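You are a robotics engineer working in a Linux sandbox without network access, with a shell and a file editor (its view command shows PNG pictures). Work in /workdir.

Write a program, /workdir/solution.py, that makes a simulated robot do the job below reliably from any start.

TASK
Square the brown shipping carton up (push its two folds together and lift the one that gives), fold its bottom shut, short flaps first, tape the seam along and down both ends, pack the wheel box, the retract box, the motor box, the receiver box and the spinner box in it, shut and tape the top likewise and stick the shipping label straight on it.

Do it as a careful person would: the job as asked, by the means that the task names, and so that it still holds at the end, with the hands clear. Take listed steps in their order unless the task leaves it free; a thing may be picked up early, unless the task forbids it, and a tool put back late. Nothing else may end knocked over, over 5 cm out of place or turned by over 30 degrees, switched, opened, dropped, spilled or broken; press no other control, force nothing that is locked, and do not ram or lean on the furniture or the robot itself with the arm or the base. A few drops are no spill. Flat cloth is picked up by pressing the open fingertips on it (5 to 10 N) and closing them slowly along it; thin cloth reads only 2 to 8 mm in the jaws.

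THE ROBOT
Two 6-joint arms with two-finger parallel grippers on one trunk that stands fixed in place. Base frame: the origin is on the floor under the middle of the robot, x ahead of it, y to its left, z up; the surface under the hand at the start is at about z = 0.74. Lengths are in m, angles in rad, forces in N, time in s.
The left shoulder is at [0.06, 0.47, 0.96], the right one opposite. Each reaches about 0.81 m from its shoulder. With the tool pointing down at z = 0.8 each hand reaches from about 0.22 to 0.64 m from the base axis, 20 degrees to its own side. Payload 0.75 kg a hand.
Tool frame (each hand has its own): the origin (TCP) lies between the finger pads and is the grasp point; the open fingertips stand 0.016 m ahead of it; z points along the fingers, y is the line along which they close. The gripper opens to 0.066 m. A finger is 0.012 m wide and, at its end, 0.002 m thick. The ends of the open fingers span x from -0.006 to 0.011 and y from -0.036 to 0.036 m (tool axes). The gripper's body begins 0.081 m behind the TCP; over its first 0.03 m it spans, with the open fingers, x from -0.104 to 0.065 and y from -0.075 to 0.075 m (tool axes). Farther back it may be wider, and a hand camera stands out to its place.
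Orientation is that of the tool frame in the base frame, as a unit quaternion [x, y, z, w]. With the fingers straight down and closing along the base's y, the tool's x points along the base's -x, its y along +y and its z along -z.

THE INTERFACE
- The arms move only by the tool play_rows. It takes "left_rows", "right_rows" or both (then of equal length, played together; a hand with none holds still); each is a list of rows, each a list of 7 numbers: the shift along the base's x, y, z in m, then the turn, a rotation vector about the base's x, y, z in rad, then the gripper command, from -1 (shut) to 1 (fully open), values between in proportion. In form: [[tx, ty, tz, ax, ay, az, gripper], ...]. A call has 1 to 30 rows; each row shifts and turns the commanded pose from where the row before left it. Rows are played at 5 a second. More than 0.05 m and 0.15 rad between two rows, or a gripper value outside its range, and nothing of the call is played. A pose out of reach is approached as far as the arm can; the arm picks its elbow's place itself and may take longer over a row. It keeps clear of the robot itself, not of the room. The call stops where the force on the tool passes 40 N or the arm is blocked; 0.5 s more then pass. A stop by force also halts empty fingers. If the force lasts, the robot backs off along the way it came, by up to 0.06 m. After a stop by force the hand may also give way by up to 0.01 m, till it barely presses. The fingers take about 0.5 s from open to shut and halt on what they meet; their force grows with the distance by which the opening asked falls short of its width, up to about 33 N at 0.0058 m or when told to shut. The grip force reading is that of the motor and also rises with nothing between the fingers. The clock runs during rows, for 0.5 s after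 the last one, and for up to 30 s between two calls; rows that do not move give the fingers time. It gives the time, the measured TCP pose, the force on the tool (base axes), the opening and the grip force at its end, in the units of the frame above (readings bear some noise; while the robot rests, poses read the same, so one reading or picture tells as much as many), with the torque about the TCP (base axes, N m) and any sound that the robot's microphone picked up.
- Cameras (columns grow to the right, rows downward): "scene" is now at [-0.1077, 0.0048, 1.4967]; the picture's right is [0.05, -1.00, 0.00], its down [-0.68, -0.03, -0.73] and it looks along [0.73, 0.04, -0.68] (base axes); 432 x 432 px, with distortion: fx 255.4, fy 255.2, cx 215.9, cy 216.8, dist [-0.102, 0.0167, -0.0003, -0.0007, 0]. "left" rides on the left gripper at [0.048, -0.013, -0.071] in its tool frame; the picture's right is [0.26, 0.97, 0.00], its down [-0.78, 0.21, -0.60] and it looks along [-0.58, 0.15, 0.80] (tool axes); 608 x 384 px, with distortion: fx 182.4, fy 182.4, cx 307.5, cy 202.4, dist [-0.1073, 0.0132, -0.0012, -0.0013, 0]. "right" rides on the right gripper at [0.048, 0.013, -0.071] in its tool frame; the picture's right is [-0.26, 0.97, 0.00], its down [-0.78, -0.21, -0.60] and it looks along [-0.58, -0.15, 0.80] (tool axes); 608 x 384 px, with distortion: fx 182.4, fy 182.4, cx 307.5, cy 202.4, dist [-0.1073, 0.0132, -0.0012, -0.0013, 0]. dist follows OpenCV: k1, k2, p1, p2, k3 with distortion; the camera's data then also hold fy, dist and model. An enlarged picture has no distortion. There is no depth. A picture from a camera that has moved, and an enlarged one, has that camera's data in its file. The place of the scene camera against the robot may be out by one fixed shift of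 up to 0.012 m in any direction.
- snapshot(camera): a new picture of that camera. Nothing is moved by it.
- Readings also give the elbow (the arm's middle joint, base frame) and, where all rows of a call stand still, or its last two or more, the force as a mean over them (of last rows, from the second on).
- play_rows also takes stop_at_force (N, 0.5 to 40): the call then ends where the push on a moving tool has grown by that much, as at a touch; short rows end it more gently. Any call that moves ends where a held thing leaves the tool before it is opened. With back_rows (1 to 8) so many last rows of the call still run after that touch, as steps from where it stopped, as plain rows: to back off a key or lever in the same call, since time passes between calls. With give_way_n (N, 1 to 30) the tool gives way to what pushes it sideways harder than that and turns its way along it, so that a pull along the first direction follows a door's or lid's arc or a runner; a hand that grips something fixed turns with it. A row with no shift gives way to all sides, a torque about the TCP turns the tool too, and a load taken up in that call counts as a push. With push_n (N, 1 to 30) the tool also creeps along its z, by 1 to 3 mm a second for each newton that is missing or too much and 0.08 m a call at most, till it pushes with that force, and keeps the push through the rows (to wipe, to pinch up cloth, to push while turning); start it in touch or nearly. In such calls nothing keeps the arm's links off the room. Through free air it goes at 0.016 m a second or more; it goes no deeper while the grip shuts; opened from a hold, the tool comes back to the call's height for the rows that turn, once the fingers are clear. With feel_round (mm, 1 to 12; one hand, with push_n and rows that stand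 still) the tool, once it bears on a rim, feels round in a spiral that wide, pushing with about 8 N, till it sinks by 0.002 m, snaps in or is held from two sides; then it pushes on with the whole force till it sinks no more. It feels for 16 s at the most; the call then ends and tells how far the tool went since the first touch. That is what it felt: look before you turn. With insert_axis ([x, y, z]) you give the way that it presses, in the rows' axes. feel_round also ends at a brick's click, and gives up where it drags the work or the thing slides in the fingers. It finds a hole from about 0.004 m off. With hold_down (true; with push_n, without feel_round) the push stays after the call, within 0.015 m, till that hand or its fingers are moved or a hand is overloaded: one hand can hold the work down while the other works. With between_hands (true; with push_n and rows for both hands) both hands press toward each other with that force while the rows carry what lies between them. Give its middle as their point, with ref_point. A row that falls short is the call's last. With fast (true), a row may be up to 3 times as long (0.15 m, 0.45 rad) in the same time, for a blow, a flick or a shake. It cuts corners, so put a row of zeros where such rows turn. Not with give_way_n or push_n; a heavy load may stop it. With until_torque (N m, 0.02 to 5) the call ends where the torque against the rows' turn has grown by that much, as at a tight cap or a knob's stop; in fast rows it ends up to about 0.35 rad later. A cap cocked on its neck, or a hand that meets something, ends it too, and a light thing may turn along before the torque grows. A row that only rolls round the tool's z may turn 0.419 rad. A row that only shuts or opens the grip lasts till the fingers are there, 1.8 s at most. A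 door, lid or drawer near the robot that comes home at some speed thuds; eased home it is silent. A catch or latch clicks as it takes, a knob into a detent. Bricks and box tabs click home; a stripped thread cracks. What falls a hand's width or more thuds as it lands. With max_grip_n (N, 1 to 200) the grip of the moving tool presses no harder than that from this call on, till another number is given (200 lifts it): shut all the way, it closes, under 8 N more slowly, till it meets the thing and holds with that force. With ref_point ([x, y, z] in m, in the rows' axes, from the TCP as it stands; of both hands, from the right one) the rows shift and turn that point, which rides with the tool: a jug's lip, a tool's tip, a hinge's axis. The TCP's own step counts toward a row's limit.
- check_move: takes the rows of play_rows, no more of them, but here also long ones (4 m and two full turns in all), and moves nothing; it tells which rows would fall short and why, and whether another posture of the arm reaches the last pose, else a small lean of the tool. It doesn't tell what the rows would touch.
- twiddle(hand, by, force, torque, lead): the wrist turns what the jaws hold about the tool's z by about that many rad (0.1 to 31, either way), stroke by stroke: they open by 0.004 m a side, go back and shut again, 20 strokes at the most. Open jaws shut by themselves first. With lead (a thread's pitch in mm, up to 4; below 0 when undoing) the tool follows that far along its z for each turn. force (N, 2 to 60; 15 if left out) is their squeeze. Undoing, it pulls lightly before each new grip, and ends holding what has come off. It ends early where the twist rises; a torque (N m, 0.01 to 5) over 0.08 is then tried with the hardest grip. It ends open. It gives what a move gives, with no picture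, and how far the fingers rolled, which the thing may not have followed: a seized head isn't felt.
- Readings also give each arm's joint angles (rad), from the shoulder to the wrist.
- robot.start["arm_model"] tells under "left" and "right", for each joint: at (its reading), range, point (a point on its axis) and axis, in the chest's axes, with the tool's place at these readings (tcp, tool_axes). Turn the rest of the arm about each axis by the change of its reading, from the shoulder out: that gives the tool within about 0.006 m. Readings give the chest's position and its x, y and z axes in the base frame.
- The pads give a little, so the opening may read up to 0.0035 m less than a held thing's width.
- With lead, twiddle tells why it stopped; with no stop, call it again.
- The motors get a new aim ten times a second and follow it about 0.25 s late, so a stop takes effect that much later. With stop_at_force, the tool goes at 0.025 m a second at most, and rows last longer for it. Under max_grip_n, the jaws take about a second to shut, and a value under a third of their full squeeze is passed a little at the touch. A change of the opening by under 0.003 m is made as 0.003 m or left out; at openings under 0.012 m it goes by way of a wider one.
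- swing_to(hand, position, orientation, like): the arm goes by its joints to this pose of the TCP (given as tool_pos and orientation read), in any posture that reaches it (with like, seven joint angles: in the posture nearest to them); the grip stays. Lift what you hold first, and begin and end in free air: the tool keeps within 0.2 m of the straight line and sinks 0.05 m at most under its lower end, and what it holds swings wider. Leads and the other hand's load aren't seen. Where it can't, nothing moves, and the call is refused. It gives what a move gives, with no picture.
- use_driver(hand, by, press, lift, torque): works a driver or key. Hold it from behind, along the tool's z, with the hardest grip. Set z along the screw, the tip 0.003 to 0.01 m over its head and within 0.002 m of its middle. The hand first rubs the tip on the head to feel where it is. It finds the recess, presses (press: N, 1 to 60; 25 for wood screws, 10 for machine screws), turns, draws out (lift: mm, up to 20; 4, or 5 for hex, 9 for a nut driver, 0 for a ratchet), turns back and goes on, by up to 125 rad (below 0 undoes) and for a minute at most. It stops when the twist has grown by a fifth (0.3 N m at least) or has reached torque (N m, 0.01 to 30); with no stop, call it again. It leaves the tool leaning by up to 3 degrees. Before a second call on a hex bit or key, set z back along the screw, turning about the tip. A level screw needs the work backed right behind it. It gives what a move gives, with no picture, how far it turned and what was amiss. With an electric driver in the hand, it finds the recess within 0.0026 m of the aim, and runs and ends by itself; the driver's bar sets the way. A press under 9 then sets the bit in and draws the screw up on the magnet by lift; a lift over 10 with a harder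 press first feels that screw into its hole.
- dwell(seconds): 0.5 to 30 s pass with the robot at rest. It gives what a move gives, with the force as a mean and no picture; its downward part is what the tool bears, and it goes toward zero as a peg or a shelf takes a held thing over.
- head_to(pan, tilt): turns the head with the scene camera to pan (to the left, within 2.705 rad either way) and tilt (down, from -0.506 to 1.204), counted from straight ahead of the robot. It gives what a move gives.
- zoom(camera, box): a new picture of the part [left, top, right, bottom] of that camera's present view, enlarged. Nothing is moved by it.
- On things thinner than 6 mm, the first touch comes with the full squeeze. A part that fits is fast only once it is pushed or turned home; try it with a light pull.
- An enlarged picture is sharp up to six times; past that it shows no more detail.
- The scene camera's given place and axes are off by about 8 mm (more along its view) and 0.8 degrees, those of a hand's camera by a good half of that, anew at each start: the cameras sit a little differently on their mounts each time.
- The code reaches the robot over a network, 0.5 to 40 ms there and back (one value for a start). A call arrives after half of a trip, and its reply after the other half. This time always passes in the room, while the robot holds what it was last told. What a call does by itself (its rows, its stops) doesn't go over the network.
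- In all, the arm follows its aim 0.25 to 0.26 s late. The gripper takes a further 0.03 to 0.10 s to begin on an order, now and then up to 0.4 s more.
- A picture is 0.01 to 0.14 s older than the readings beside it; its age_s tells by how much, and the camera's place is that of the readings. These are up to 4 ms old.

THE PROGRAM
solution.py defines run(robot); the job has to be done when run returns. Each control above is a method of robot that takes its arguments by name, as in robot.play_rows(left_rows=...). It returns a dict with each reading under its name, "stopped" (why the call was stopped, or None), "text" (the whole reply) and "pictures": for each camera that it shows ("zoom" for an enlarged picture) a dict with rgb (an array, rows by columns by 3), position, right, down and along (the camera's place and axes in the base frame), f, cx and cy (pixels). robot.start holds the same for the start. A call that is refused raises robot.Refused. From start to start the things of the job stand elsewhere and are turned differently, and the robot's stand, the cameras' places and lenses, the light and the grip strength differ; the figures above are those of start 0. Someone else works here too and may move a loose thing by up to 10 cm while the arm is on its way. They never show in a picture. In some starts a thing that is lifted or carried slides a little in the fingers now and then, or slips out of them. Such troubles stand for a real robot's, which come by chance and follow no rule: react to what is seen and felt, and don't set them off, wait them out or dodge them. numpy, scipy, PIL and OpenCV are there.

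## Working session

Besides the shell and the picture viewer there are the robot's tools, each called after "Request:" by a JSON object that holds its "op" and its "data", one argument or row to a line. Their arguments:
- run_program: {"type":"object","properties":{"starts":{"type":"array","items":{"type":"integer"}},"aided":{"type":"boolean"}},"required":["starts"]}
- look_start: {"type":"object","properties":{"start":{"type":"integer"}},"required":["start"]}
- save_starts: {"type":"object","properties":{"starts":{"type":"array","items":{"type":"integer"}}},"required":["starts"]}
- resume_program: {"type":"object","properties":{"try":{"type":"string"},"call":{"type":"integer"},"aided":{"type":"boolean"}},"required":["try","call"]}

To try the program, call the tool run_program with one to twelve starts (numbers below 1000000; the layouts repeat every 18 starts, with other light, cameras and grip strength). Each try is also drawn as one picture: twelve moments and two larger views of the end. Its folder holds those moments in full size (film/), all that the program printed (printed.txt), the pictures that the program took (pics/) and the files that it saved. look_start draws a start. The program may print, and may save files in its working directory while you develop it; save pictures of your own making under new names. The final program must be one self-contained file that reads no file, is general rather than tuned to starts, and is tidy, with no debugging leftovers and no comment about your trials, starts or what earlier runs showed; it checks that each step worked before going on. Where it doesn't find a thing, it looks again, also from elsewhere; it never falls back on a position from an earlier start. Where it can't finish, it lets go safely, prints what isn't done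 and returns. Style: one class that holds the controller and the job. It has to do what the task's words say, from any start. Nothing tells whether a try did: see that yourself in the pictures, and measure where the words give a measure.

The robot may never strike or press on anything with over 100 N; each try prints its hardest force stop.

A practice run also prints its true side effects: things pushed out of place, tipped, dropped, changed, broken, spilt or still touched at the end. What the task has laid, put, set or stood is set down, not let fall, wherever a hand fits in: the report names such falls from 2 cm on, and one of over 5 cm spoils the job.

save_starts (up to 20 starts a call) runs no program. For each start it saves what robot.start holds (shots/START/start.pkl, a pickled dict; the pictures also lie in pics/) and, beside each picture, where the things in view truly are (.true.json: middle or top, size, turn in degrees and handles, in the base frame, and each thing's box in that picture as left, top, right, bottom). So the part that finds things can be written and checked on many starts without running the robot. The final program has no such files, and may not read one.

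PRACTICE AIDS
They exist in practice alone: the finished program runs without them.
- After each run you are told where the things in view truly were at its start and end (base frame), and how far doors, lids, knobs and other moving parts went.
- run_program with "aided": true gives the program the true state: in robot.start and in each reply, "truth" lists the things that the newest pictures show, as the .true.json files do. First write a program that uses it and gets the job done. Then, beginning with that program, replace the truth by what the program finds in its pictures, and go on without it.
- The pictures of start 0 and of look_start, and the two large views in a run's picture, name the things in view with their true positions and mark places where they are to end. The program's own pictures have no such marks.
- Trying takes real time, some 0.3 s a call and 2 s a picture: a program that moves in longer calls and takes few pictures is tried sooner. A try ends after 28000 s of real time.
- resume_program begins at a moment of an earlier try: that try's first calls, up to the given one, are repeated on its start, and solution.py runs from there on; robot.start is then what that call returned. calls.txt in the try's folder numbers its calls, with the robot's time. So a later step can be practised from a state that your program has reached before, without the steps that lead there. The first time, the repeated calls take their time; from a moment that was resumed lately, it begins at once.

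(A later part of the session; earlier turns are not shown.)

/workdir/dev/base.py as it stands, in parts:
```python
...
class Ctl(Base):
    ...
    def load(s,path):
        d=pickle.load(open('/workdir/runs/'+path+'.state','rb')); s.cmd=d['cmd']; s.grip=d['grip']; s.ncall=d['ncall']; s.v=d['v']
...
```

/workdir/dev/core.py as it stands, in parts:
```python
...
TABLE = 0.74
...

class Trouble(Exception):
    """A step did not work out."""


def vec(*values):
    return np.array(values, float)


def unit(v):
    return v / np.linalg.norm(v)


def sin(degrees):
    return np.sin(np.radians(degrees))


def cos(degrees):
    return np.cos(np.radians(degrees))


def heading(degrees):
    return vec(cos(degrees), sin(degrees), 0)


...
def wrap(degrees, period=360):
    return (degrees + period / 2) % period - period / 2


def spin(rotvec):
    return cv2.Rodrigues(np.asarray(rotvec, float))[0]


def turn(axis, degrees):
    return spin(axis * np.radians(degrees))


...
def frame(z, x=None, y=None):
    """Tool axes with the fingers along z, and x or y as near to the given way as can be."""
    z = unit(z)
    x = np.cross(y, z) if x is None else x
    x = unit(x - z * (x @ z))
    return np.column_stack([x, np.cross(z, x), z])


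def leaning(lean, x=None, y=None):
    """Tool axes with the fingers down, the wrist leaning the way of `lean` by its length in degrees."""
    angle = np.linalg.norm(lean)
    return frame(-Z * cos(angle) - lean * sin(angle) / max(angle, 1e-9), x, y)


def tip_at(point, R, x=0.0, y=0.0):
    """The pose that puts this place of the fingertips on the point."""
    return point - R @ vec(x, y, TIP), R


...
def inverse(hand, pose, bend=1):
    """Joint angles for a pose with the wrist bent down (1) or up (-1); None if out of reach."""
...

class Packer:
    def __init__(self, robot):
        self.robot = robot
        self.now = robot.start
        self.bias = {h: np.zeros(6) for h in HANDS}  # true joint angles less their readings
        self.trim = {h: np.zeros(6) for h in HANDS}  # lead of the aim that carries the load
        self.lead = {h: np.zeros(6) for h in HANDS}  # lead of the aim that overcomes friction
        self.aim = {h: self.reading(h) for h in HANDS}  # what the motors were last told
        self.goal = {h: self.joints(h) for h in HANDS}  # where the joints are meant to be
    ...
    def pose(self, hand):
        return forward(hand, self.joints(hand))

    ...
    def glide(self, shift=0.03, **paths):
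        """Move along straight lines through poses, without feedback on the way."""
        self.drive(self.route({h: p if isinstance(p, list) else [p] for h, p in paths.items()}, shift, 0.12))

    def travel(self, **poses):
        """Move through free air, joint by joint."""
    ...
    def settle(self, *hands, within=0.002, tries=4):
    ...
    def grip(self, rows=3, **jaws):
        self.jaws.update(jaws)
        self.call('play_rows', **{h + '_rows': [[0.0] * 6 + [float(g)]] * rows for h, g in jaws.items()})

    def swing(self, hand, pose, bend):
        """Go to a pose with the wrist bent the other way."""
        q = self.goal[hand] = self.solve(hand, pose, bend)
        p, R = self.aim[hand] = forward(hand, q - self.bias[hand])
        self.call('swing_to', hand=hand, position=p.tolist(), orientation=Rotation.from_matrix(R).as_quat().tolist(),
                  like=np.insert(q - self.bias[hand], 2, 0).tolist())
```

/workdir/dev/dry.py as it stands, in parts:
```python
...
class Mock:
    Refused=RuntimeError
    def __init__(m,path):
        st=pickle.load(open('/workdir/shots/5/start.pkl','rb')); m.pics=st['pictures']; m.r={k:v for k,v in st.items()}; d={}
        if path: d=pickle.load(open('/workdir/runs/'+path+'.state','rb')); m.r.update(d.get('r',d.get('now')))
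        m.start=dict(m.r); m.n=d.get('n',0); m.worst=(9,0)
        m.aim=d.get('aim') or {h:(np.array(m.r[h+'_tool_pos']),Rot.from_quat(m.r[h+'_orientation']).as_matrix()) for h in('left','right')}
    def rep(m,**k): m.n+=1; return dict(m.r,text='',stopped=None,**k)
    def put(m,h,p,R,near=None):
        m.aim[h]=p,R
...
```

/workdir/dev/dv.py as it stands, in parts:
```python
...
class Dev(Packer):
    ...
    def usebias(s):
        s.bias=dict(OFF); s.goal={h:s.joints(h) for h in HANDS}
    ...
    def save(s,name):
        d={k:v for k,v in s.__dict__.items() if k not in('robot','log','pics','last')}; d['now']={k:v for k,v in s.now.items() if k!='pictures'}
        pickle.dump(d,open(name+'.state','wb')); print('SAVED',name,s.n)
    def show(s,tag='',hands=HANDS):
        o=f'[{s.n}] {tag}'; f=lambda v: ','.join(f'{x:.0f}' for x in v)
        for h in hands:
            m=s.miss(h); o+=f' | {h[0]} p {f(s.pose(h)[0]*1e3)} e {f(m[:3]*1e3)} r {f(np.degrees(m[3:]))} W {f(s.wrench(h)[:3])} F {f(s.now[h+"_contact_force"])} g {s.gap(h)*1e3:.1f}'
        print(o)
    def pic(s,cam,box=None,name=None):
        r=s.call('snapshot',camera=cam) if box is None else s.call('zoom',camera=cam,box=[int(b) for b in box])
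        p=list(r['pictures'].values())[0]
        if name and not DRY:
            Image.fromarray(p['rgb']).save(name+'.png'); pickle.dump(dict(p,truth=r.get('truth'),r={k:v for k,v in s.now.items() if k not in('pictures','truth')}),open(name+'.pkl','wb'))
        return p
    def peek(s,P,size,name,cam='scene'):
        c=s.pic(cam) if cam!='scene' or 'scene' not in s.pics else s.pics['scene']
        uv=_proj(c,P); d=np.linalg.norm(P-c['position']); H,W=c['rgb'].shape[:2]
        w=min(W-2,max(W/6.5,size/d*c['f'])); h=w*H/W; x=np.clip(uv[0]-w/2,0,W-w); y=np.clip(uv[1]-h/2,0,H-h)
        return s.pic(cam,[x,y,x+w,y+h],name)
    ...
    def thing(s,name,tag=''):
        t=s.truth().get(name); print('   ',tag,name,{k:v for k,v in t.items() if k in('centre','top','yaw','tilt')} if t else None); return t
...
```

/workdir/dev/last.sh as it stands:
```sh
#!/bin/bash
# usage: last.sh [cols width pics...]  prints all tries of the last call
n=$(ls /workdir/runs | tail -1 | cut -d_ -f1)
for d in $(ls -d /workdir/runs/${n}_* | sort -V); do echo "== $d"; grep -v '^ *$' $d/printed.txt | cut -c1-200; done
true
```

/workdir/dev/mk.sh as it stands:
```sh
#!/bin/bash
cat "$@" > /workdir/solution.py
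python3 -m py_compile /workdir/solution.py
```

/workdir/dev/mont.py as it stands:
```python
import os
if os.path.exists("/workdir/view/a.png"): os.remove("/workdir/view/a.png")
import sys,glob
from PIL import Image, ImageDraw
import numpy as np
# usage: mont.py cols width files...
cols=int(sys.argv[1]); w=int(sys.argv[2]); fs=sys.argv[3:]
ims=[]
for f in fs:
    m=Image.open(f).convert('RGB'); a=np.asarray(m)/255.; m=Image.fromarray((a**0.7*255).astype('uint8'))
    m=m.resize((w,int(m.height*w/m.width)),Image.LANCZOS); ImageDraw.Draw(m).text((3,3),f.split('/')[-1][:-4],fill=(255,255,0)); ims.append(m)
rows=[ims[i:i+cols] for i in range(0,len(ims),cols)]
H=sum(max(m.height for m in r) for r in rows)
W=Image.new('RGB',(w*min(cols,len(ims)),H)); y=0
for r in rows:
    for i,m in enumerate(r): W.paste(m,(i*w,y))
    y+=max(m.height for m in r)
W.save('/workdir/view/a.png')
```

View /workdir/view/starts0.png

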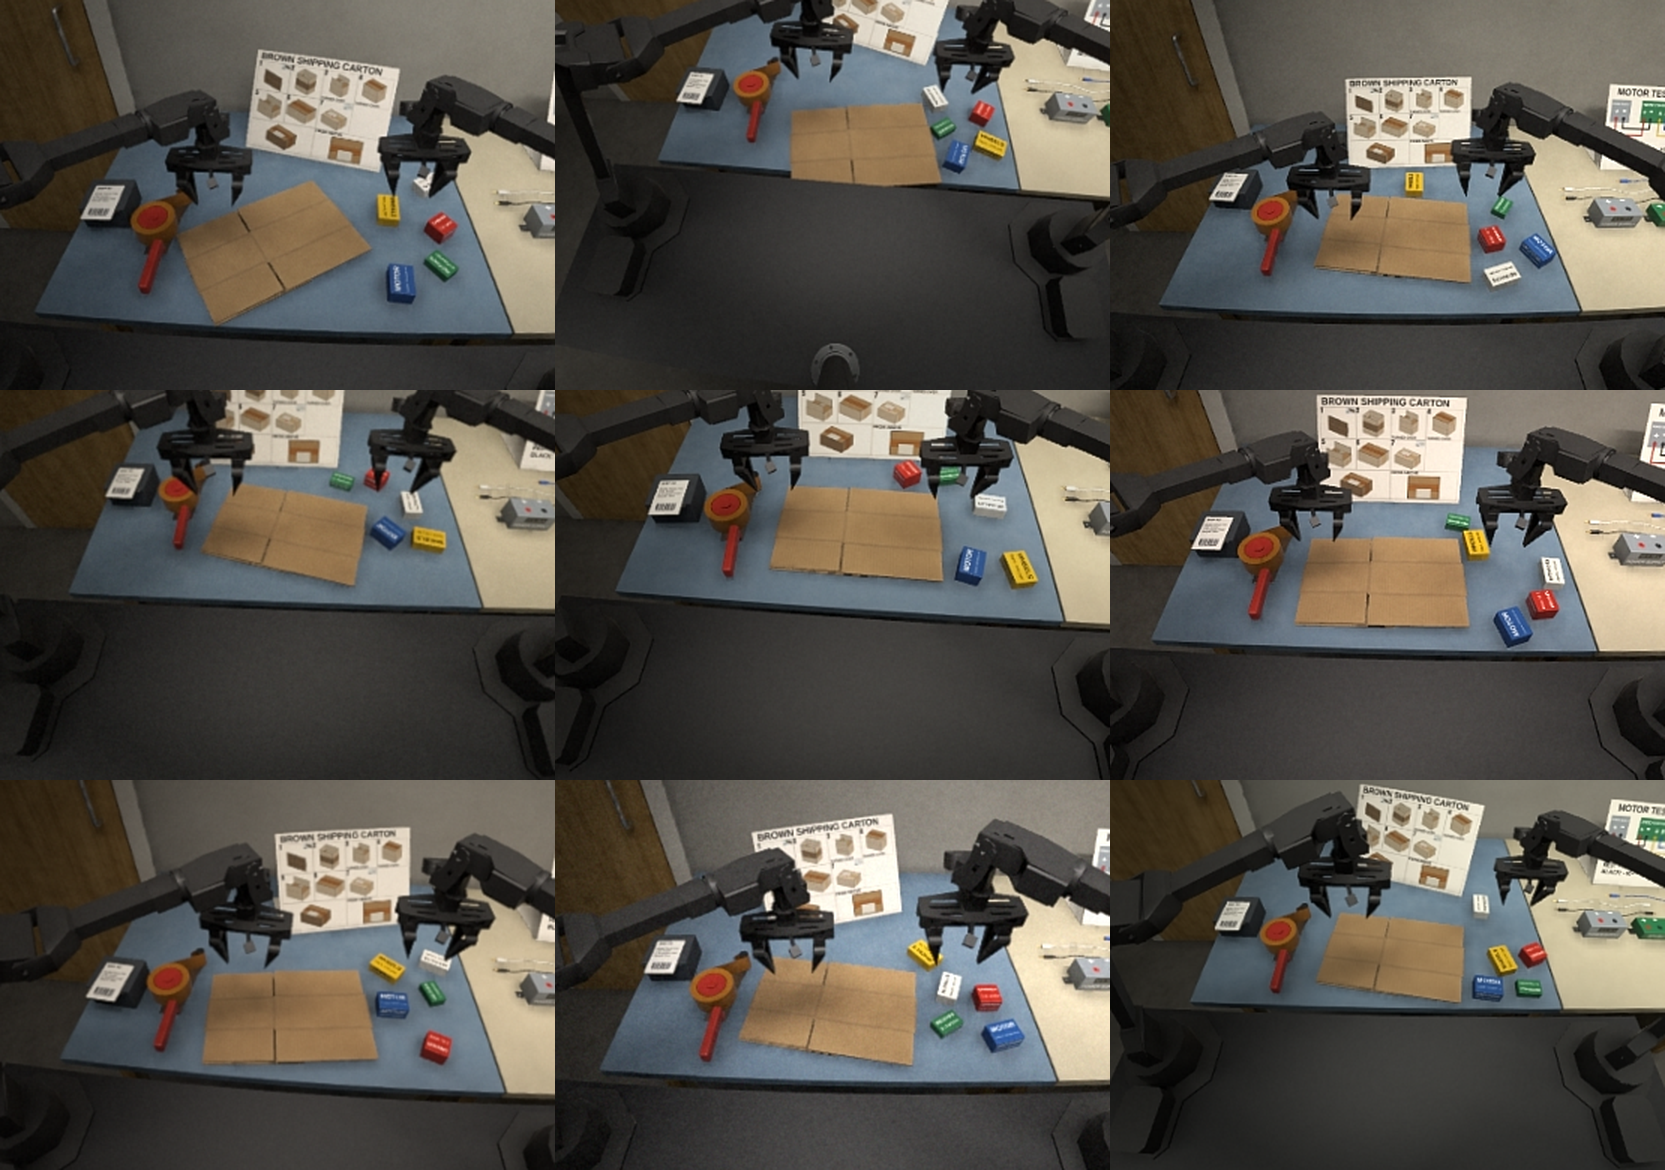

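```bash
cd /workdir; cat > dev/f9.py <<'EOF'
def main(robot,S):
    s=Dev(robot); S.append(s); s.usebias()
    L=vec(0.52,0.465,0.815); s.jaws.update(left=-0.2)
    s.travel(right=(vec(0.3,-0.35,1.05),leaning(0*X,x=-X)),left=(vec(0.3,0.3,1.05),leaning(0*X,x=-X))); s.pic('scene')
    s.peek(vec(0.80,-0.08,0.775),0.12,'sheet'); s.peek(L,0.16,'lab0')
    def hand(p,yaw=-20,pitch=12,sg=1): 
        R=turn(Z,yaw)@turn(Y,pitch)@frame(X,y=Z*sg); return tip_at(p,R,0.003)
    e=L-X*0.057
    for sg in (1,-1): print(sg,inverse('left',hand(e,sg=sg)),inverse('left',hand(e,sg=sg),-1))
    s.swing('left',hand(e-X*0.03+Z*0.1),-1); s.glide(left=hand(e-X*0.025)); s.settle('left'); s.show('pre',['left']); s.pic('left',None,'lab1'); s.save('pre')
    s.glide(0.01,left=hand(e+X*0.014)); s.settle('left'); s.show('in',['left']); s.pic('left',None,'lab2'); s.thing('shipping label')
    s.grip(4,left=-1); s.show('shut',['left']); s.pic('left',None,'lab3'); s.thing('shipping label')
    for dx,dz in ((-0.02,0.003),(-0.06,0.006),(-0.11,0.05)):
        s.glide(0.01,left=hand(e+X*dx+Z*dz)); s.show('pull',['left']); s.pic('left',None,'lab4'); s.thing('shipping label')
    s.peek(L-X*0.1,0.3,'lab5'); s.save('held')
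EOF
dev/mk.sh dev/core.py dev/dv.py dev/g.py dev/f9.py; python3 dev/dry.py | tail -12 | cut -c1-200; python3 - <<'EOF'
exec(open('/workdir/dev/core.py').read())
np.set_printoptions(precision=2,suppress=True)
for x in (0.37,0.47,0.55):
  for yaw in (0,-20,-45,-70):
    o=f'{x} {yaw} '
    for sg in (1,-1):
      R=turn(Z,yaw)@turn(Y,12)@frame(X,y=Z*sg); P=tip_at(vec(x,0.47,0.815),R)
      o+=f" | {inverse('left',P,1)} {inverse('left',P,-1)}"
    print(o)
EOF
```

```text
dry ok 26
0.37 0  | None None | None None
0.37 -20  | [-0.58  0.76  2.78  2.24  1.61  1.25] [-0.58  0.76  2.78 -0.9  -1.61 -1.89] | [-0.58  0.76  2.78  2.24  1.61 -1.89] [-0.58  0.76  2.78 -0.9  -1.61  1.25]
0.37 -45  | [-0.75  0.66  2.52  1.62  1.36  1.53] [-0.75  0.66  2.52 -1.53 -1.36 -1.61] | [-0.75  0.66  2.52  1.62  1.36 -1.61] [-0.75  0.66  2.52 -1.53 -1.36  1.53]
0.37 -70  | [-0.7   0.7   2.2   1.19  1.45  1.8 ] [-0.7   0.7   2.2  -1.96 -1.45 -1.34] | [-0.7   0.7   2.2   1.19  1.45 -1.34] [-0.7   0.7   2.2  -1.96 -1.45  1.8 ]
0.47 0  | None [-0.    0.67  2.59  0.   -1.48 -1.57] | None [-0.    0.67  2.59  0.   -1.48  1.57]
0.47 -20  | [-0.33  0.66  2.51  2.47  1.38  1.55] [-0.33  0.66  2.51 -0.67 -1.38 -1.59] | [-0.33  0.66  2.51  2.47  1.38 -1.59] [-0.33  0.66  2.51 -0.67 -1.38  1.55]
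0.47 -45  | [-0.52  0.69  2.24  1.79  1.31  1.78] [-0.52  0.69  2.24 -1.36 -1.31 -1.36] | [-0.52  0.69  2.24  1.79  1.31 -1.36] [-0.52  0.69  2.24 -1.36 -1.31  1.78]
0.47 -70  | [-0.53  0.8   1.88  1.31  1.47  2.03] [-0.53  0.8   1.88 -1.83 -1.47 -1.11] | [-0.53  0.8   1.88  1.31  1.47 -1.11] [-0.53  0.8   1.88 -1.83 -1.47  2.03]
0.55 0  | None [-0.    0.68  2.32  0.   -1.21 -1.57] | None [-0.    0.68  2.32  0.   -1.21  1.57]
0.55 -20  | [-0.24  0.69  2.24  2.51  1.19  1.7 ] [-0.24  0.69  2.24 -0.63 -1.19 -1.44] | [-0.24  0.69  2.24  2.51  1.19 -1.44] [-0.24  0.69  2.24 -0.63 -1.19  1.7 ]
0.55 -45  | [-0.41  0.77  1.96  1.83  1.23  1.98] [-0.41  0.77  1.96 -1.31 -1.23 -1.16] | [-0.41  0.77  1.96  1.83  1.23 -1.16] [-0.41  0.77  1.96 -1.31 -1.23  1.98]
0.55 -70  | [-0.44  0.92  1.55  1.37  1.47  2.25] [-0.44  0.92  1.55 -1.78 -1.47 -0.89] | [-0.44  0.92  1.55  1.37  1.47 -0.89] [-0.44  0.92  1.55 -1.78 -1.47  2.25]
```

```bash
cd /workdir; sed -i "s/yaw=-20/yaw=-30/; /for sg in (1,-1): print/d; s/s.swing('left',hand(e-X\*0.03+Z\*0.1),-1)/s.travel(left=hand(e-X*0.03+Z*0.12))/" dev/f9.py; dev/mk.sh dev/core.py dev/dv.py dev/g.py dev/f9.py; python3 dev/dry.py | tail -5 | cut -c1-200
```

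```text
dry ok 27
```

Request:
{"op": "run_program", "data": {
  "starts": [5],
  "aided": true
}}

```text
start 5: the program ran to its end; ended at 22 s after 22 calls; force stops 0; side effects: ship label is still touched; picture: runs/037_start5/film.png
truly, at the start (base frame, m): wheel box middle [0.549, -0.226, 0.755], turned 5.0 degrees; brown shipping carton inside top [0.39, 0.105, 0.828], turned -90.0 degrees; retract box middle [0.455, -0.412, 0.756], turned -5.0 degrees; motor box middle [0.296, -0.28, 0.76], turned 18.0 degrees; receiver box middle [0.636, -0.187, 0.752], turned 76.0 degrees; spinner box middle [0.356, -0.363, 0.761], turned -173.0 degrees; shipping label middle [0.52, 0.465, 0.815], turned -90.0 degrees; brown shipping carton left wall middle [0.435, 0.14, 0.749], turned to 2.0 degrees (shut 90.0, open 0.0); brown shipping carton left bottom flap middle [0.345, 0.14, 0.749], turned to 0.0 degrees (shut 90.0, open 0.0); brown shipping carton front bottom flap middle [0.341, 0.105, 0.742], turned to 0.0 degrees (shut 90.0, open 0.0); brown shipping carton left top flap middle [0.525, 0.14, 0.749], turned to 0.0 degrees (shut 90.0, open 0.0); red tape gun middle [0.454, 0.33, 0.769], turned 0.0 degrees; brown shipping carton back bottom flap middle [0.341, -0.065, 0.752], turned to 0.0 degrees (shut 90.0, open 0.0); brown shipping carton back wall middle [0.435, -0.065, 0.752], turned to 178.0 degrees (shut 90.0, open 0.0); brown shipping carton back top flap middle [0.529, -0.065, 0.752], turned to 0.0 degrees (shut 90.0, open 0.0); label feeder middle [0.546, 0.465, 0.777], turned -90.0 degrees
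truly, at the end (base frame, m): wheel box middle [0.549, -0.226, 0.755], turned 5.0 degrees; brown shipping carton inside top [0.39, 0.105, 0.828], turned -90.0 degrees; retract box middle [0.455, -0.412, 0.756], turned -5.0 degrees; motor box middle [0.296, -0.28, 0.76], turned 18.0 degrees; receiver box middle [0.636, -0.187, 0.752], turned 76.0 degrees; spinner box middle [0.356, -0.363, 0.761], turned -173.0 degrees; shipping label middle [0.397, 0.464, 0.854], turned -91.0 degrees; red tape gun middle [0.454, 0.33, 0.769], turned 0.0 degrees; label feeder middle [0.546, 0.465, 0.777], turned -90.0 degrees; brown shipping carton left bottom flap middle [0.345, 0.14, 0.749], turned to 0.0 degrees (shut 90.0, open 0.0); brown shipping carton left wall middle [0.435, 0.14, 0.749], turned to 2.0 degrees (shut 90.0, open 0.0); brown shipping carton front bottom flap middle [0.341, 0.105, 0.742], turned to 0.0 degrees (shut 90.0, open 0.0); brown shipping carton left top flap middle [0.525, 0.14, 0.749], turned to 0.0 degrees (shut 90.0, open 0.0); brown shipping carton right bottom flap middle [0.345, -0.1, 0.745], turned to -0.0 degrees (shut 90.0, open 0.0); brown shipping carton back bottom flap middle [0.341, -0.065, 0.752], turned to 0.0 degrees (shut 90.0, open 0.0); brown shipping carton front top flap middle [0.529, 0.105, 0.742], turned to 0.0 degrees (shut 90.0, open 0.0)
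truly, parts that move: brown shipping carton left wall turns from 90 (shut) to 0 (open) degrees: 2 at the start, 2 to 2 on the way, 2 at the end; brown shipping carton left bottom flap turns from 90 (shut) to 0 (open) degrees: 0 at the start, 0 to 0 on the way, 0 at the end; brown shipping carton front bottom flap turns from 90 (shut) to 0 (open) degrees: 0 at the start, 0 to 0 on the way, 0 at the end; brown shipping carton left top flap turns from 90 (shut) to 0 (open) degrees: 0 at the start, 0 to 0 on the way, 0 at the end; brown shipping carton back bottom flap turns from 90 (shut) to 0 (open) degrees: 0 at the start, 0 to 0 on the way, 0 at the end; brown shipping carton back wall turns from 90 (shut) to 0 (open) degrees: 178 at the start, 178 to 178 on the way, 178 at the end; brown shipping carton back top flap turns from 90 (shut) to 0 (open) degrees: 0 at the start, 0 to 0 on the way, 0 at the end; brown shipping carton right bottom flap turns from 90 (shut) to 0 (open) degrees: -0 at the start, -0 to -0 on the way, -0 at the end
```

```bash
cd /workdir; dev/last.sh; r=$(ls -d runs/* | tail -1); python3 dev/mont.py 3 500 $r/{sheet,lab0,lab5,lab1,lab3,lab4}.png
```

```text
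== /workdir/runs/037_start5
[8] pre | l p 422,470,819 e -1,0,0 r 0,0,-0 W 4,1,8 F -2,0,5 g 25.9
SAVED pre 9
[12] in | l p 462,470,818 e -0,0,-0 r 0,0,-0 W 11,-0,7 F 1,-0,-7 g 25.9
     shipping label {'centre': [0.52, 0.465, 0.815], 'yaw': -90.0, 'tilt': 0}
[14] shut | l p 463,470,823 e 1,-0,5 r -0,-1,-0 W 11,-0,7 F -3,2,-2 g 0.2
     shipping label {'centre': [0.521, 0.464, 0.82], 'yaw': -91.0, 'tilt': 5}
[16] pull | l p 428,469,823 e 0,-1,1 r 0,0,0 W 12,-0,6 F 3,0,-8 g 0.2
     shipping label {'centre': [0.488, 0.463, 0.819], 'yaw': -91.0, 'tilt': 7}
[18] pull | l p 389,469,824 e 1,-1,0 r -1,0,0 W 14,-0,5 F 2,0,-2 g 0.2
     shipping label {'centre': [0.448, 0.462, 0.82], 'yaw': -91.0, 'tilt': 6}
[20] pull | l p 342,470,876 e 4,-0,7 r 0,-1,0 W 15,-0,5 F 1,0,-8 g 0.2
     shipping label {'centre': [0.397, 0.464, 0.854], 'yaw': -91.0, 'tilt': 27}
SAVED held 22
```

View /workdir/view/a.png

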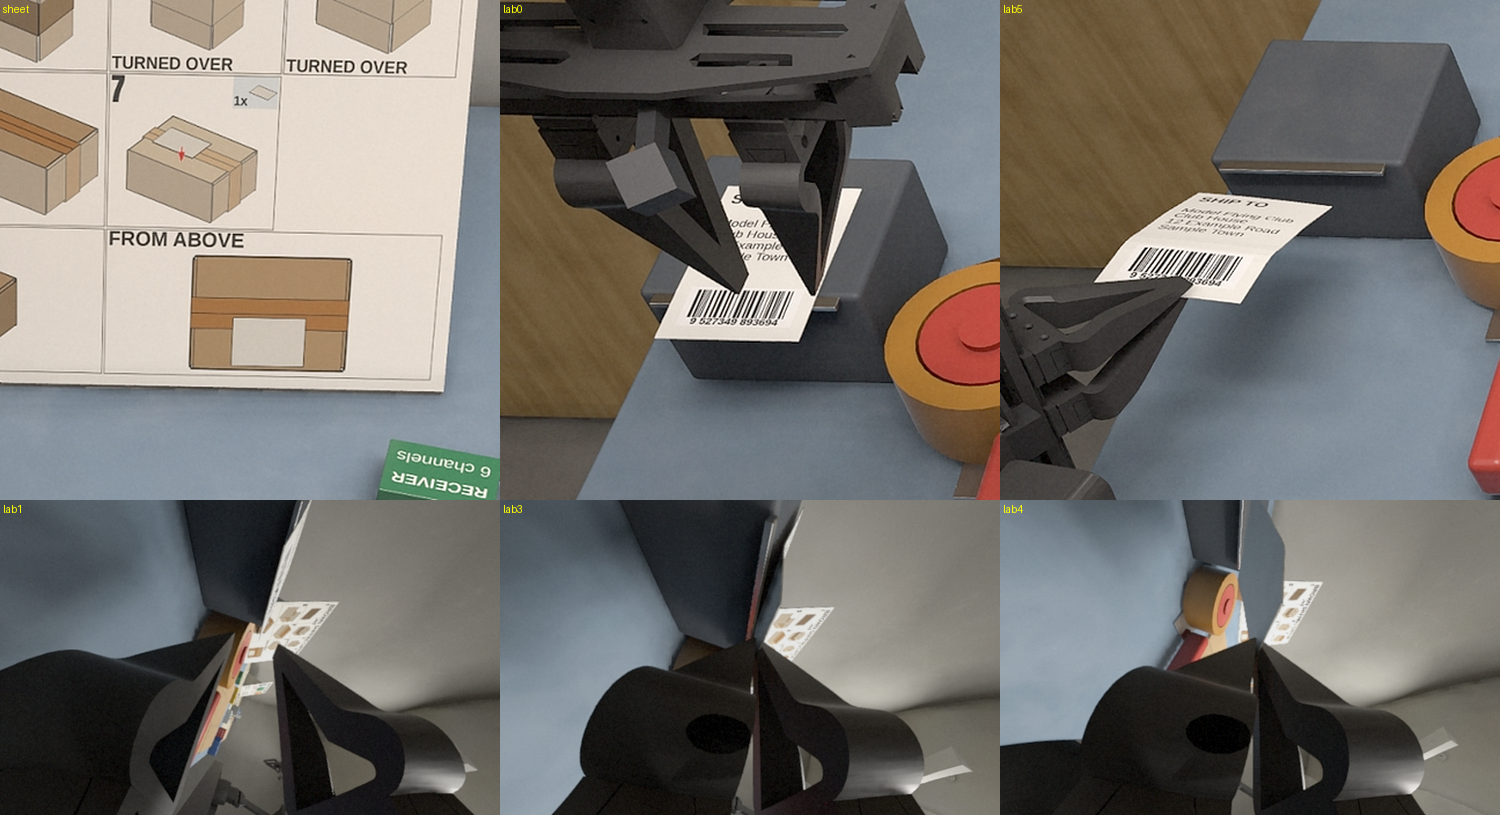

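```bash
cd /workdir; python3 - <<'EOF'
exec(open('/workdir/dev/core.py').read())
import json,pickle
np.set_printoptions(precision=2,suppress=True,linewidth=200)
def proj(c,P):
    P=np.asarray(P,float)-c['position']; z=P@c['along']; x=P@c['right']/z; y=P@c['down']/z
    k1,k2=c['dist'][:2]; r=x*x+y*y; f=1+k1*r+k2*r*r
    return np.stack([c['cx']+c['f']*x*f,c['cy']+c['f']*y*f],-1)
st={}
for n in range(18):
    S=pickle.load(open(f'shots/{n}/start.pkl','rb'))
    if n==0: print({k:(v if k!='rgb' else v.shape) for k,v in S['pictures']['left'].items()})
    for cam,c in S['pictures'].items():
        hsv=cv2.cvtColor(c['rgb'].astype('f4')/255,cv2.COLOR_RGB2HSV)
        for t in json.load(open(f'shots/{n}/pics/000_{cam}.true.json'))['things']:
            k=t['name']
            if not(k.endswith(' box') or k.endswith('back wall') or k=='shipping label') or 'box' not in t: continue
            l,tp,r,b=t['box']; w,h=r-l,b-tp
            if min(w,h)<8: continue
            px=hsv[max(0,tp+h//4):b-h//4,max(0,l+w//4):r-w//4].reshape(-1,3)
            if len(px): st.setdefault((k[-12:],cam=='scene'),[]).append(np.median(px,0))
        if cam=='scene':
            for nm,P in (('table',(0.27,0.42,0.74)),('beige',(0.35,-0.62,0.74))):
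                u,v=proj(c,P).astype(int)
                if 2<u<430: st.setdefault((nm,True),[]).append(np.median(hsv[v-2:v+3,u-2:u+3].reshape(-1,3),0))
    print(n,round(S['pictures']['scene']['f']),S['pictures']['scene']['position'].round(2) if hasattr(S['pictures']['scene']['position'],'round') else S['pictures']['scene']['position'],round(S['pictures']['left']['f']),end='; ')
print()
for k,v in sorted(st.items()):
    v=np.array(v); print(k,len(v),*[np.percentile(v[:,i],[10,50,90]) for i in range(3)])
print({t['name']:t.get('size') for t in json.load(open('shots/5/pics/000_scene.true.json'))['things']})
EOF
```

```text
{'position': array([0.34, 0.13, 1.05]), 'right': array([-0.25,  0.97,  0.01]), 'down': array([0.78, 0.2 , 0.59]), 'along': array([ 0.57,  0.16, -0.81]), 'f': 182.4, 'cx': 307.5, 'cy': 202.4, 'fy': 182.4, 'dist': array([-0.11,  0.01, -0.  , -0.  ,  0.  ]), 'model': 'radial', 'age_s': 0.034, 'rgb': (384, 608, 3)}
0 255 [-0.11  0.    1.5 ] 182; 1 200 [-0.13  0.01  1.47] 182; 2 221 [-0.11  0.    1.5 ] 182; 3 228 [-0.12  0.    1.48] 182; 4 250 [-0.13  0.01  1.47] 182; 5 245 [-0.12  0.    1.48] 182; 6 239 [-0.11  0.01  1.49] 182; 7 242 [-0.11  0.    1.49] 182; 8 206 [-0.12  0.    1.48] 182; 9 229 [-0.11  0.01  1.49] 182; 10 196 [-0.13  0.    1.47] 182; 11 216 [-0.11  0.01  1.5 ] 182; 12 228 [-0.13  0.    1.47] 182; 13 211 [-0.12 -0.    1.48] 182; 14 214 [-0.11  0.01  1.49] 182; 15 252 [-0.11  0.    1.49] 182; 16 256 [-0.13  0.    1.47] 182; 17 259 [-0.12  0.    1.49] 182; 
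('beige', True) 18 [36.61 40.93 46.21] [0.2  0.23 0.26] [0.73 0.82 0.92]
('ipping label', False) 18 [ 32.51  44.32 150.3 ] [0.04 0.07 0.15] [0.11 0.67 0.72]
('ipping label', True) 18 [30.   38.23 53.7 ] [0.07 0.1  0.13] [0.63 0.72 0.83]
('motor box', False) 35 [215.15 217.24 219.54] [0.18 0.58 0.67] [0.23 0.54 0.67]
('motor box', True) 18 [215.91 217.02 217.91] [0.54 0.58 0.6 ] [0.48 0.55 0.64]
('on back wall', False) 35 [30.99 33.13 36.64] [0.41 0.45 0.49] [0.52 0.6  0.7 ]
('on back wall', True) 18 [30.86 32.65 34.28] [0.45 0.47 0.49] [0.55 0.61 0.76]
('receiver box', False) 26 [119.24 137.59 143.9 ] [0.18 0.4  0.48] [0.37 0.48 0.56]
('receiver box', True) 18 [131.22 133.88 137.69] [0.34 0.39 0.43] [0.4  0.48 0.59]
('retract box', False) 27 [ 32.87  46.67 112.8 ] [0.03 0.06 0.12] [0.54 0.79 0.89]
('retract box', True) 18 [36.  42.5 55.9] [0.05 0.08 0.12] [0.74 0.84 0.99]
('spinner box', False) 29 [4.03 5.   5.74] [0.62 0.7  0.74] [0.35 0.68 0.8 ]
('spinner box', True) 18 [3.99 4.93 5.36] [0.66 0.71 0.73] [0.53 0.67 0.81]
('table', True) 18 [202.38 206.46 210.43] [0.2  0.23 0.26] [0.29 0.33 0.37]
('wheel box', False) 25 [43.5  46.56 49.52] [0.67 0.82 0.87] [0.51 0.76 0.86]
('wheel box', True) 18 [43.91 45.82 47.55] [0.77 0.79 0.84] [0.7  0.78 0.95]
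{'wheel box': [0.085, 0.054, 0.03], 'brown shipping carton inside': [0.228, 0.158], 'retract box': [0.08, 0.048, 0.032], 'motor box': [0.075, 0.054, 0.04], 'receiver box': [0.066, 0.044, 0.024], 'spinner box': [0.056, 0.054, 0.042], 'shipping label': [0.076, 0.114, 0.0], 'brown shipping carton left wall': None, 'brown shipping carton left bottom flap': None, 'brown shipping carton front bottom flap': None, 'brown shipping carton left top flap': None, 'red tape gun': [0.307, 0.125, 0.058], 'brown shipping carton back bottom flap': None, 'brown shipping carton back wall': None, 'brown shipping carton back top flap': None, 'label feeder': [0.12, 0.118, 0.075]}
```

```bash
mkdir -p /workdir/src; cd /workdir; python3 - <<'EOF'
src=open('dev/core.py').read()
head,arms=src.split('class Packer:')
head=head.replace('''class Trouble(Exception):
    """A step did not work out."""


''','')
open('src/a_geometry.py','w').write(head)
open('src/c_arms.py','w').write('class Packer:'+arms.replace('Trouble','RuntimeError'))
EOF
cat >> src/a_geometry.py <<'EOF'
def compose(a, b):
    return a[0] + a[1] @ b[0], a[1] @ b[1]


def invert(pose):
    return -pose[1].T @ pose[0], pose[1].T


def nudged(pose, change):
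    """The pose shifted and turned in its own axes."""
    return compose(pose, (change[:3], spin(change[3:6])))


EOF
cat > src/b_vision.py <<'EOF'
# Carton: half its inner length, width and height, the flaps' length and the board's thickness.
LONG, WIDE, TALL, FLAP, BOARD = 0.12, 0.085, 0.0467, 0.085, 0.004
BOXES = {'wheel': vec(0.085, 0.054, 0.03), 'retract': vec(0.08, 0.048, 0.032), 'motor': vec(0.075, 0.054, 0.04),
         'receiver': vec(0.066, 0.044, 0.024), 'spinner': vec(0.056, 0.054, 0.042)}
LABEL = vec(0.114, 0.076, 0.0004)

# Colours: hue and its spread in degrees, least and most saturation, least brightness.
COLOURS = {'carton': (31, 11, 0.3, 0.64, 0.08), 'tape': (34, 9, 0.62, 1.1, 0.12), 'gun': (3, 12, 0.45, 1.1, 0.12),
           'wheel': (48, 8, 0.55, 1.1, 0.2), 'retract': (0, 181, -1, 0.17, 0.45), 'motor': (219, 9, 0.5, 1.1, 0.12),
           'receiver': (140, 30, 0.25, 1.1, 0.12), 'spinner': (3, 12, 0.45, 1.1, 0.12), 'label': (0, 181, -1, 0.2, 0.55)}
CUBE = np.array([[i, j, k] for i in (-0.5, 0.5) for j in (-0.5, 0.5) for k in (-0.5, 0.5)])


def block(middle, *edges):
    return middle + CUBE @ np.array(edges)


def slab(start, end, rise, thickness):
    """A board that stands on the line from start to end."""
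    return block((start + end + rise + thickness) / 2, end - start, rise, thickness)


def disc(middle, radius, height):
    return np.array([middle + heading(a) * radius + Z * height * k for a in range(0, 360, 15) for k in (-0.5, 0.5)])


def placed(pose, solids):
    return pose[0] + solids @ pose[1].T


def carton_solids(shear, upper, lower):
    """Walls and flaps, x along the seam and z along the tube. Flaps go right, far, left, near; 90 is shut."""
    across = heading(shear) * WIDE
    corners = [-X * LONG - across, X * LONG - across, X * LONG + across, -X * LONG + across]
    solids = []
    for i, (a, b) in enumerate(zip(corners, corners[1:] + corners[:1])):
        along = unit(b - a)
        out = np.cross(along, Z)
        solids.append(slab(a - Z * TALL, b - Z * TALL, 2 * TALL * Z, out * BOARD))
        for up, angle in ((Z, upper[i]), (-Z, lower[i])):
            hinge = up * (TALL + BOARD * (i % 2 == 0))
            solids.append(slab(a + hinge + along * 0.003, b + hinge - along * 0.003,
                               FLAP * (up * cos(angle) - out * sin(angle)), BOARD * (out * cos(angle) + up * sin(angle))))
    return np.array(solids)


def lying(x, y, seam, shear):
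    """Pose of the carton on its long side, its bottom to the left of the way `seam`."""
    return vec(x, y, TABLE + BOARD + WIDE * sin(shear)), turn(Z, seam) @ turn(X, -90)


def make_view(picture):
    rgb, f = picture['rgb'], vec(picture['f'], picture.get('fy', picture['f']))
    centre = vec(picture['cx'], picture['cy'])
    if picture.get('dist') is not None:
        rgb = cv2.undistort(rgb, np.array([[f[0], 0, centre[0]], [0, f[1], centre[1]], Z]), np.array(picture['dist']))
    rgb = cv2.GaussianBlur(rgb.astype(np.float32) / 255, (0, 0), 0.7)
    axes = np.column_stack([picture['right'], picture['down'], picture['along']])
    return {'rgb': rgb, 'hsv': cv2.split(cv2.cvtColor(rgb, cv2.COLOR_RGB2HSV)), 'f': f, 'centre': centre,
            'pose': (np.array(picture['position']), axes)}


def project(view, points):
    seen = (points - view['pose'][0]) @ view['pose'][1]
    return view['centre'] + view['f'] * seen[..., :2] / np.maximum(seen[..., 2:], 0.01)


def on_level(view, pixels, z):
    """Where the rays through the pixels meet the level z."""
    flat = (pixels - view['centre']) / view['f']
    rays = np.concatenate([flat, np.ones_like(flat[..., :1])], -1) @ view['pose'][1].T
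    return view['pose'][0] + rays * (z - view['pose'][0][2]) / np.minimum(rays[..., 2:], -1e-3)


def likeness(view, *colours):
    """1 where the view has one of the colours, 0 where it shows the dark robot, -1 elsewhere."""
    h, s, v = view['hsv']
    like = np.where((s < 0.2) & (v < 0.4) | (v < 0.08), 0, -1).astype(np.float32)
    for hue, spread, pale, rich, dim in (COLOURS[c] for c in colours):
        like[(np.abs(wrap(h - hue)) < spread) & (s > pale) & (s < rich) & (v > dim)] = 1
    return like


def paint(drawing, shape):
    cover = np.zeros(shape, np.uint8)
    for solid in np.clip(drawing * 16, -1e6, 1e6).astype(np.int32):
        cv2.fillConvexPoly(cover, cv2.convexHull(solid), 1, shift=4)
    return cover


def sample(image, pixels):
    return map_coordinates(image, [pixels[..., 1], pixels[..., 0]], order=1)


def trace(view, like, drawing, reach):
    """Match points of the drawn solids' common outline with edges of the coloured area near them."""
    marks = []
    for k, solid in enumerate(drawing):
        hull = cv2.convexHull(solid.astype(np.float32), returnPoints=False).ravel()
        for i, j in zip(hull, np.roll(hull, -1)):
            count = min(200, round(np.linalg.norm(solid[j] - solid[i]) / 5))
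            marks += [(k, i, j, (n + 0.5) / count) for n in range(count)]
    marks = np.reshape(marks, (-1, 4))
    (k, i, j), t = marks[:, :3].T.astype(int), marks[:, 3:]
    points, along = drawing[k, i] * (1 - t) + drawing[k, j] * t, drawing[k, j] - drawing[k, i]
    normals = along[:, ::-1] * vec(1, -1) / np.linalg.norm(along, axis=1, keepdims=True)
    cover = paint(drawing, like.shape).astype(np.float32)
    outer = (sample(cover, points + 2 * normals) + sample(cover, points + 5 * normals) < 0.2) \
        & (sample(cover, points - normals) > 0.5)
    span = np.arange(-reach - 3, reach + 3.1, 0.5)
    lines = points[:, None] + normals[:, None] * span[:, None]
    kind = sample(like, lines)
    rgb = np.stack([sample(view['rgb'][..., c], lines) for c in range(3)], -1)
    strength = np.linalg.norm(rgb[:, 7:-5] - rgb[:, 5:-7], axis=2) * (kind[:, :-12] > 0.5) * (kind[:, 12:] < -0.5)
    strength = strength * (1 - 0.5 * (span[6:-6] / reach) ** 2)
    found = outer & (strength.max(1) > 0.01)
    edges = lines[np.arange(len(lines)), 6 + strength.argmax(1)]
    open_to_view = outer & (np.abs(kind[:, [0, -1]]).min(1) > 0.5)
    return (k[found], i[found], j[found], t[found], normals[found], edges[found]), (found | open_to_view).sum()


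def overlay(draw, guess, spread, likes):
    """Roughly the parameters for which the drawn solids cover most of the coloured area and least else."""
    small = [like[::2, ::2] for like in likes]

    def score(x):
        return sum(like[paint(d / 2, like.shape) > 0].sum() for like, d in zip(small, draw(x)))

    x, best = guess, score(guess)
    for size in (1, 0.5, 0.25, 0.12, 0.06):
        for _ in range(12):
            before = best
            for step in np.r_[np.diag(spread), -np.diag(spread)] * size:
                if (new := score(x + step)) > best:
                    x, best = x + step, new
            if best == before:
                break
    return x, best


def fit(draw, x, guess, spread, views, likes, reaches):
    """The parameters that lay the outlines on the edges, and the share of the outlines that then has an edge."""
    for reach in reaches:
        traces = [trace(*seen, reach) for seen in zip(views, likes, draw(x))]

        def errors(x):
            gaps = [((d[k, i] * (1 - t) + d[k, j] * t - edges) * normals).sum(1)
                    for d, ((k, i, j, t, normals, edges), _) in zip(draw(x), traces)]
            gaps = np.concatenate(gaps)
            return np.r_[gaps / (1 + (3 * gaps / reach) ** 2) ** 0.25, 2 * (x - guess) / spread]

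        result = least_squares(errors, x, x_scale=spread, max_nfev=6)
        x = result.x
    near = np.abs(result.fun[:-len(x)]) < 1.3
    return x, near.sum() / max(20, sum(count for _, count in traces))


EOF
cat > dev/t1.py <<'EOF'
import pickle,json,time,sys
exec(open('/workdir/src/a_geometry.py').read()+open('/workdir/src/b_vision.py').read())
from PIL import Image
np.set_printoptions(precision=3,suppress=True,linewidth=200)
def drawn(view,drawing,name=None):
    o=(view['rgb']*255).astype(np.uint8).copy()
    for s in drawing: cv2.polylines(o,[cv2.convexHull((np.clip(s,-1e4,1e4)*16).astype(np.int32))],True,(0,255,0),1,cv2.LINE_AA,4)
    if name: Image.fromarray(o).save(name)
    return o
EOF
cat > dev/t2.py <<'EOF'
exec(open('/workdir/dev/t1.py').read())
FLAT=carton_solids(2,[0]*4,[0]*4)
ims=[]
for n in range(18):
    S=pickle.load(open(f'/workdir/shots/{n}/start.pkl','rb')); v=make_view(S['pictures']['scene']); like=likeness(v,'carton')
    draw=lambda x:[project(v,placed(lying(*x,2),FLAT))]; t0=time.time()
    g=vec(0.42,0.01,90); sp=vec(0.05,0.05,15); x,b=overlay(draw,g,sp,[like]); x2,q=fit(draw,x,g,sp,[v],[like],(5,3))
    T={t['name']:t for t in json.load(open(f'/workdir/shots/{n}/pics/000_scene.true.json'))['things']}['brown shipping carton inside']
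    u=heading(T['yaw']); c=vec(*T['top'])+np.cross(Z,u)*0.045+u*0.085
    print(n,x2-vec(c[0],c[1],T['yaw']+180),x-x2,round(q,2),round(time.time()-t0,2))
    if n in(0,1,10): ims+=[drawn(v,draw(x2)),np.dstack([(like*127+128).astype(np.uint8)]*3)]
Image.fromarray(np.vstack([np.hstack(ims[::2]),np.hstack(ims[1::2])])).save('/workdir/view/a.png')
EOF
python3 dev/t2.py
```

```text
0 [-0.004  0.005  0.118] [-0.006  0.003 -1.118] 0.98 0.02Traceback (most recent call last):
  File "/workdir/dev/t2.py", line 11, in <module>
    if n in(0,1,10): ims+=[drawn(v,draw(x2)),np.dstack([(like*127+128).astype(np.uint8)]*3)]
                           ~~~~~^^^^^^^^^^^^
  File "<string>", line 7, in drawn
cv2.error: OpenCV(4.12.0) /io/opencv/modules/imgproc/src/convhull.cpp:143: error: (-215:Assertion failed) total >= 0 && (depth == CV_32F || depth == CV_32S) in function 'convexHull'
```

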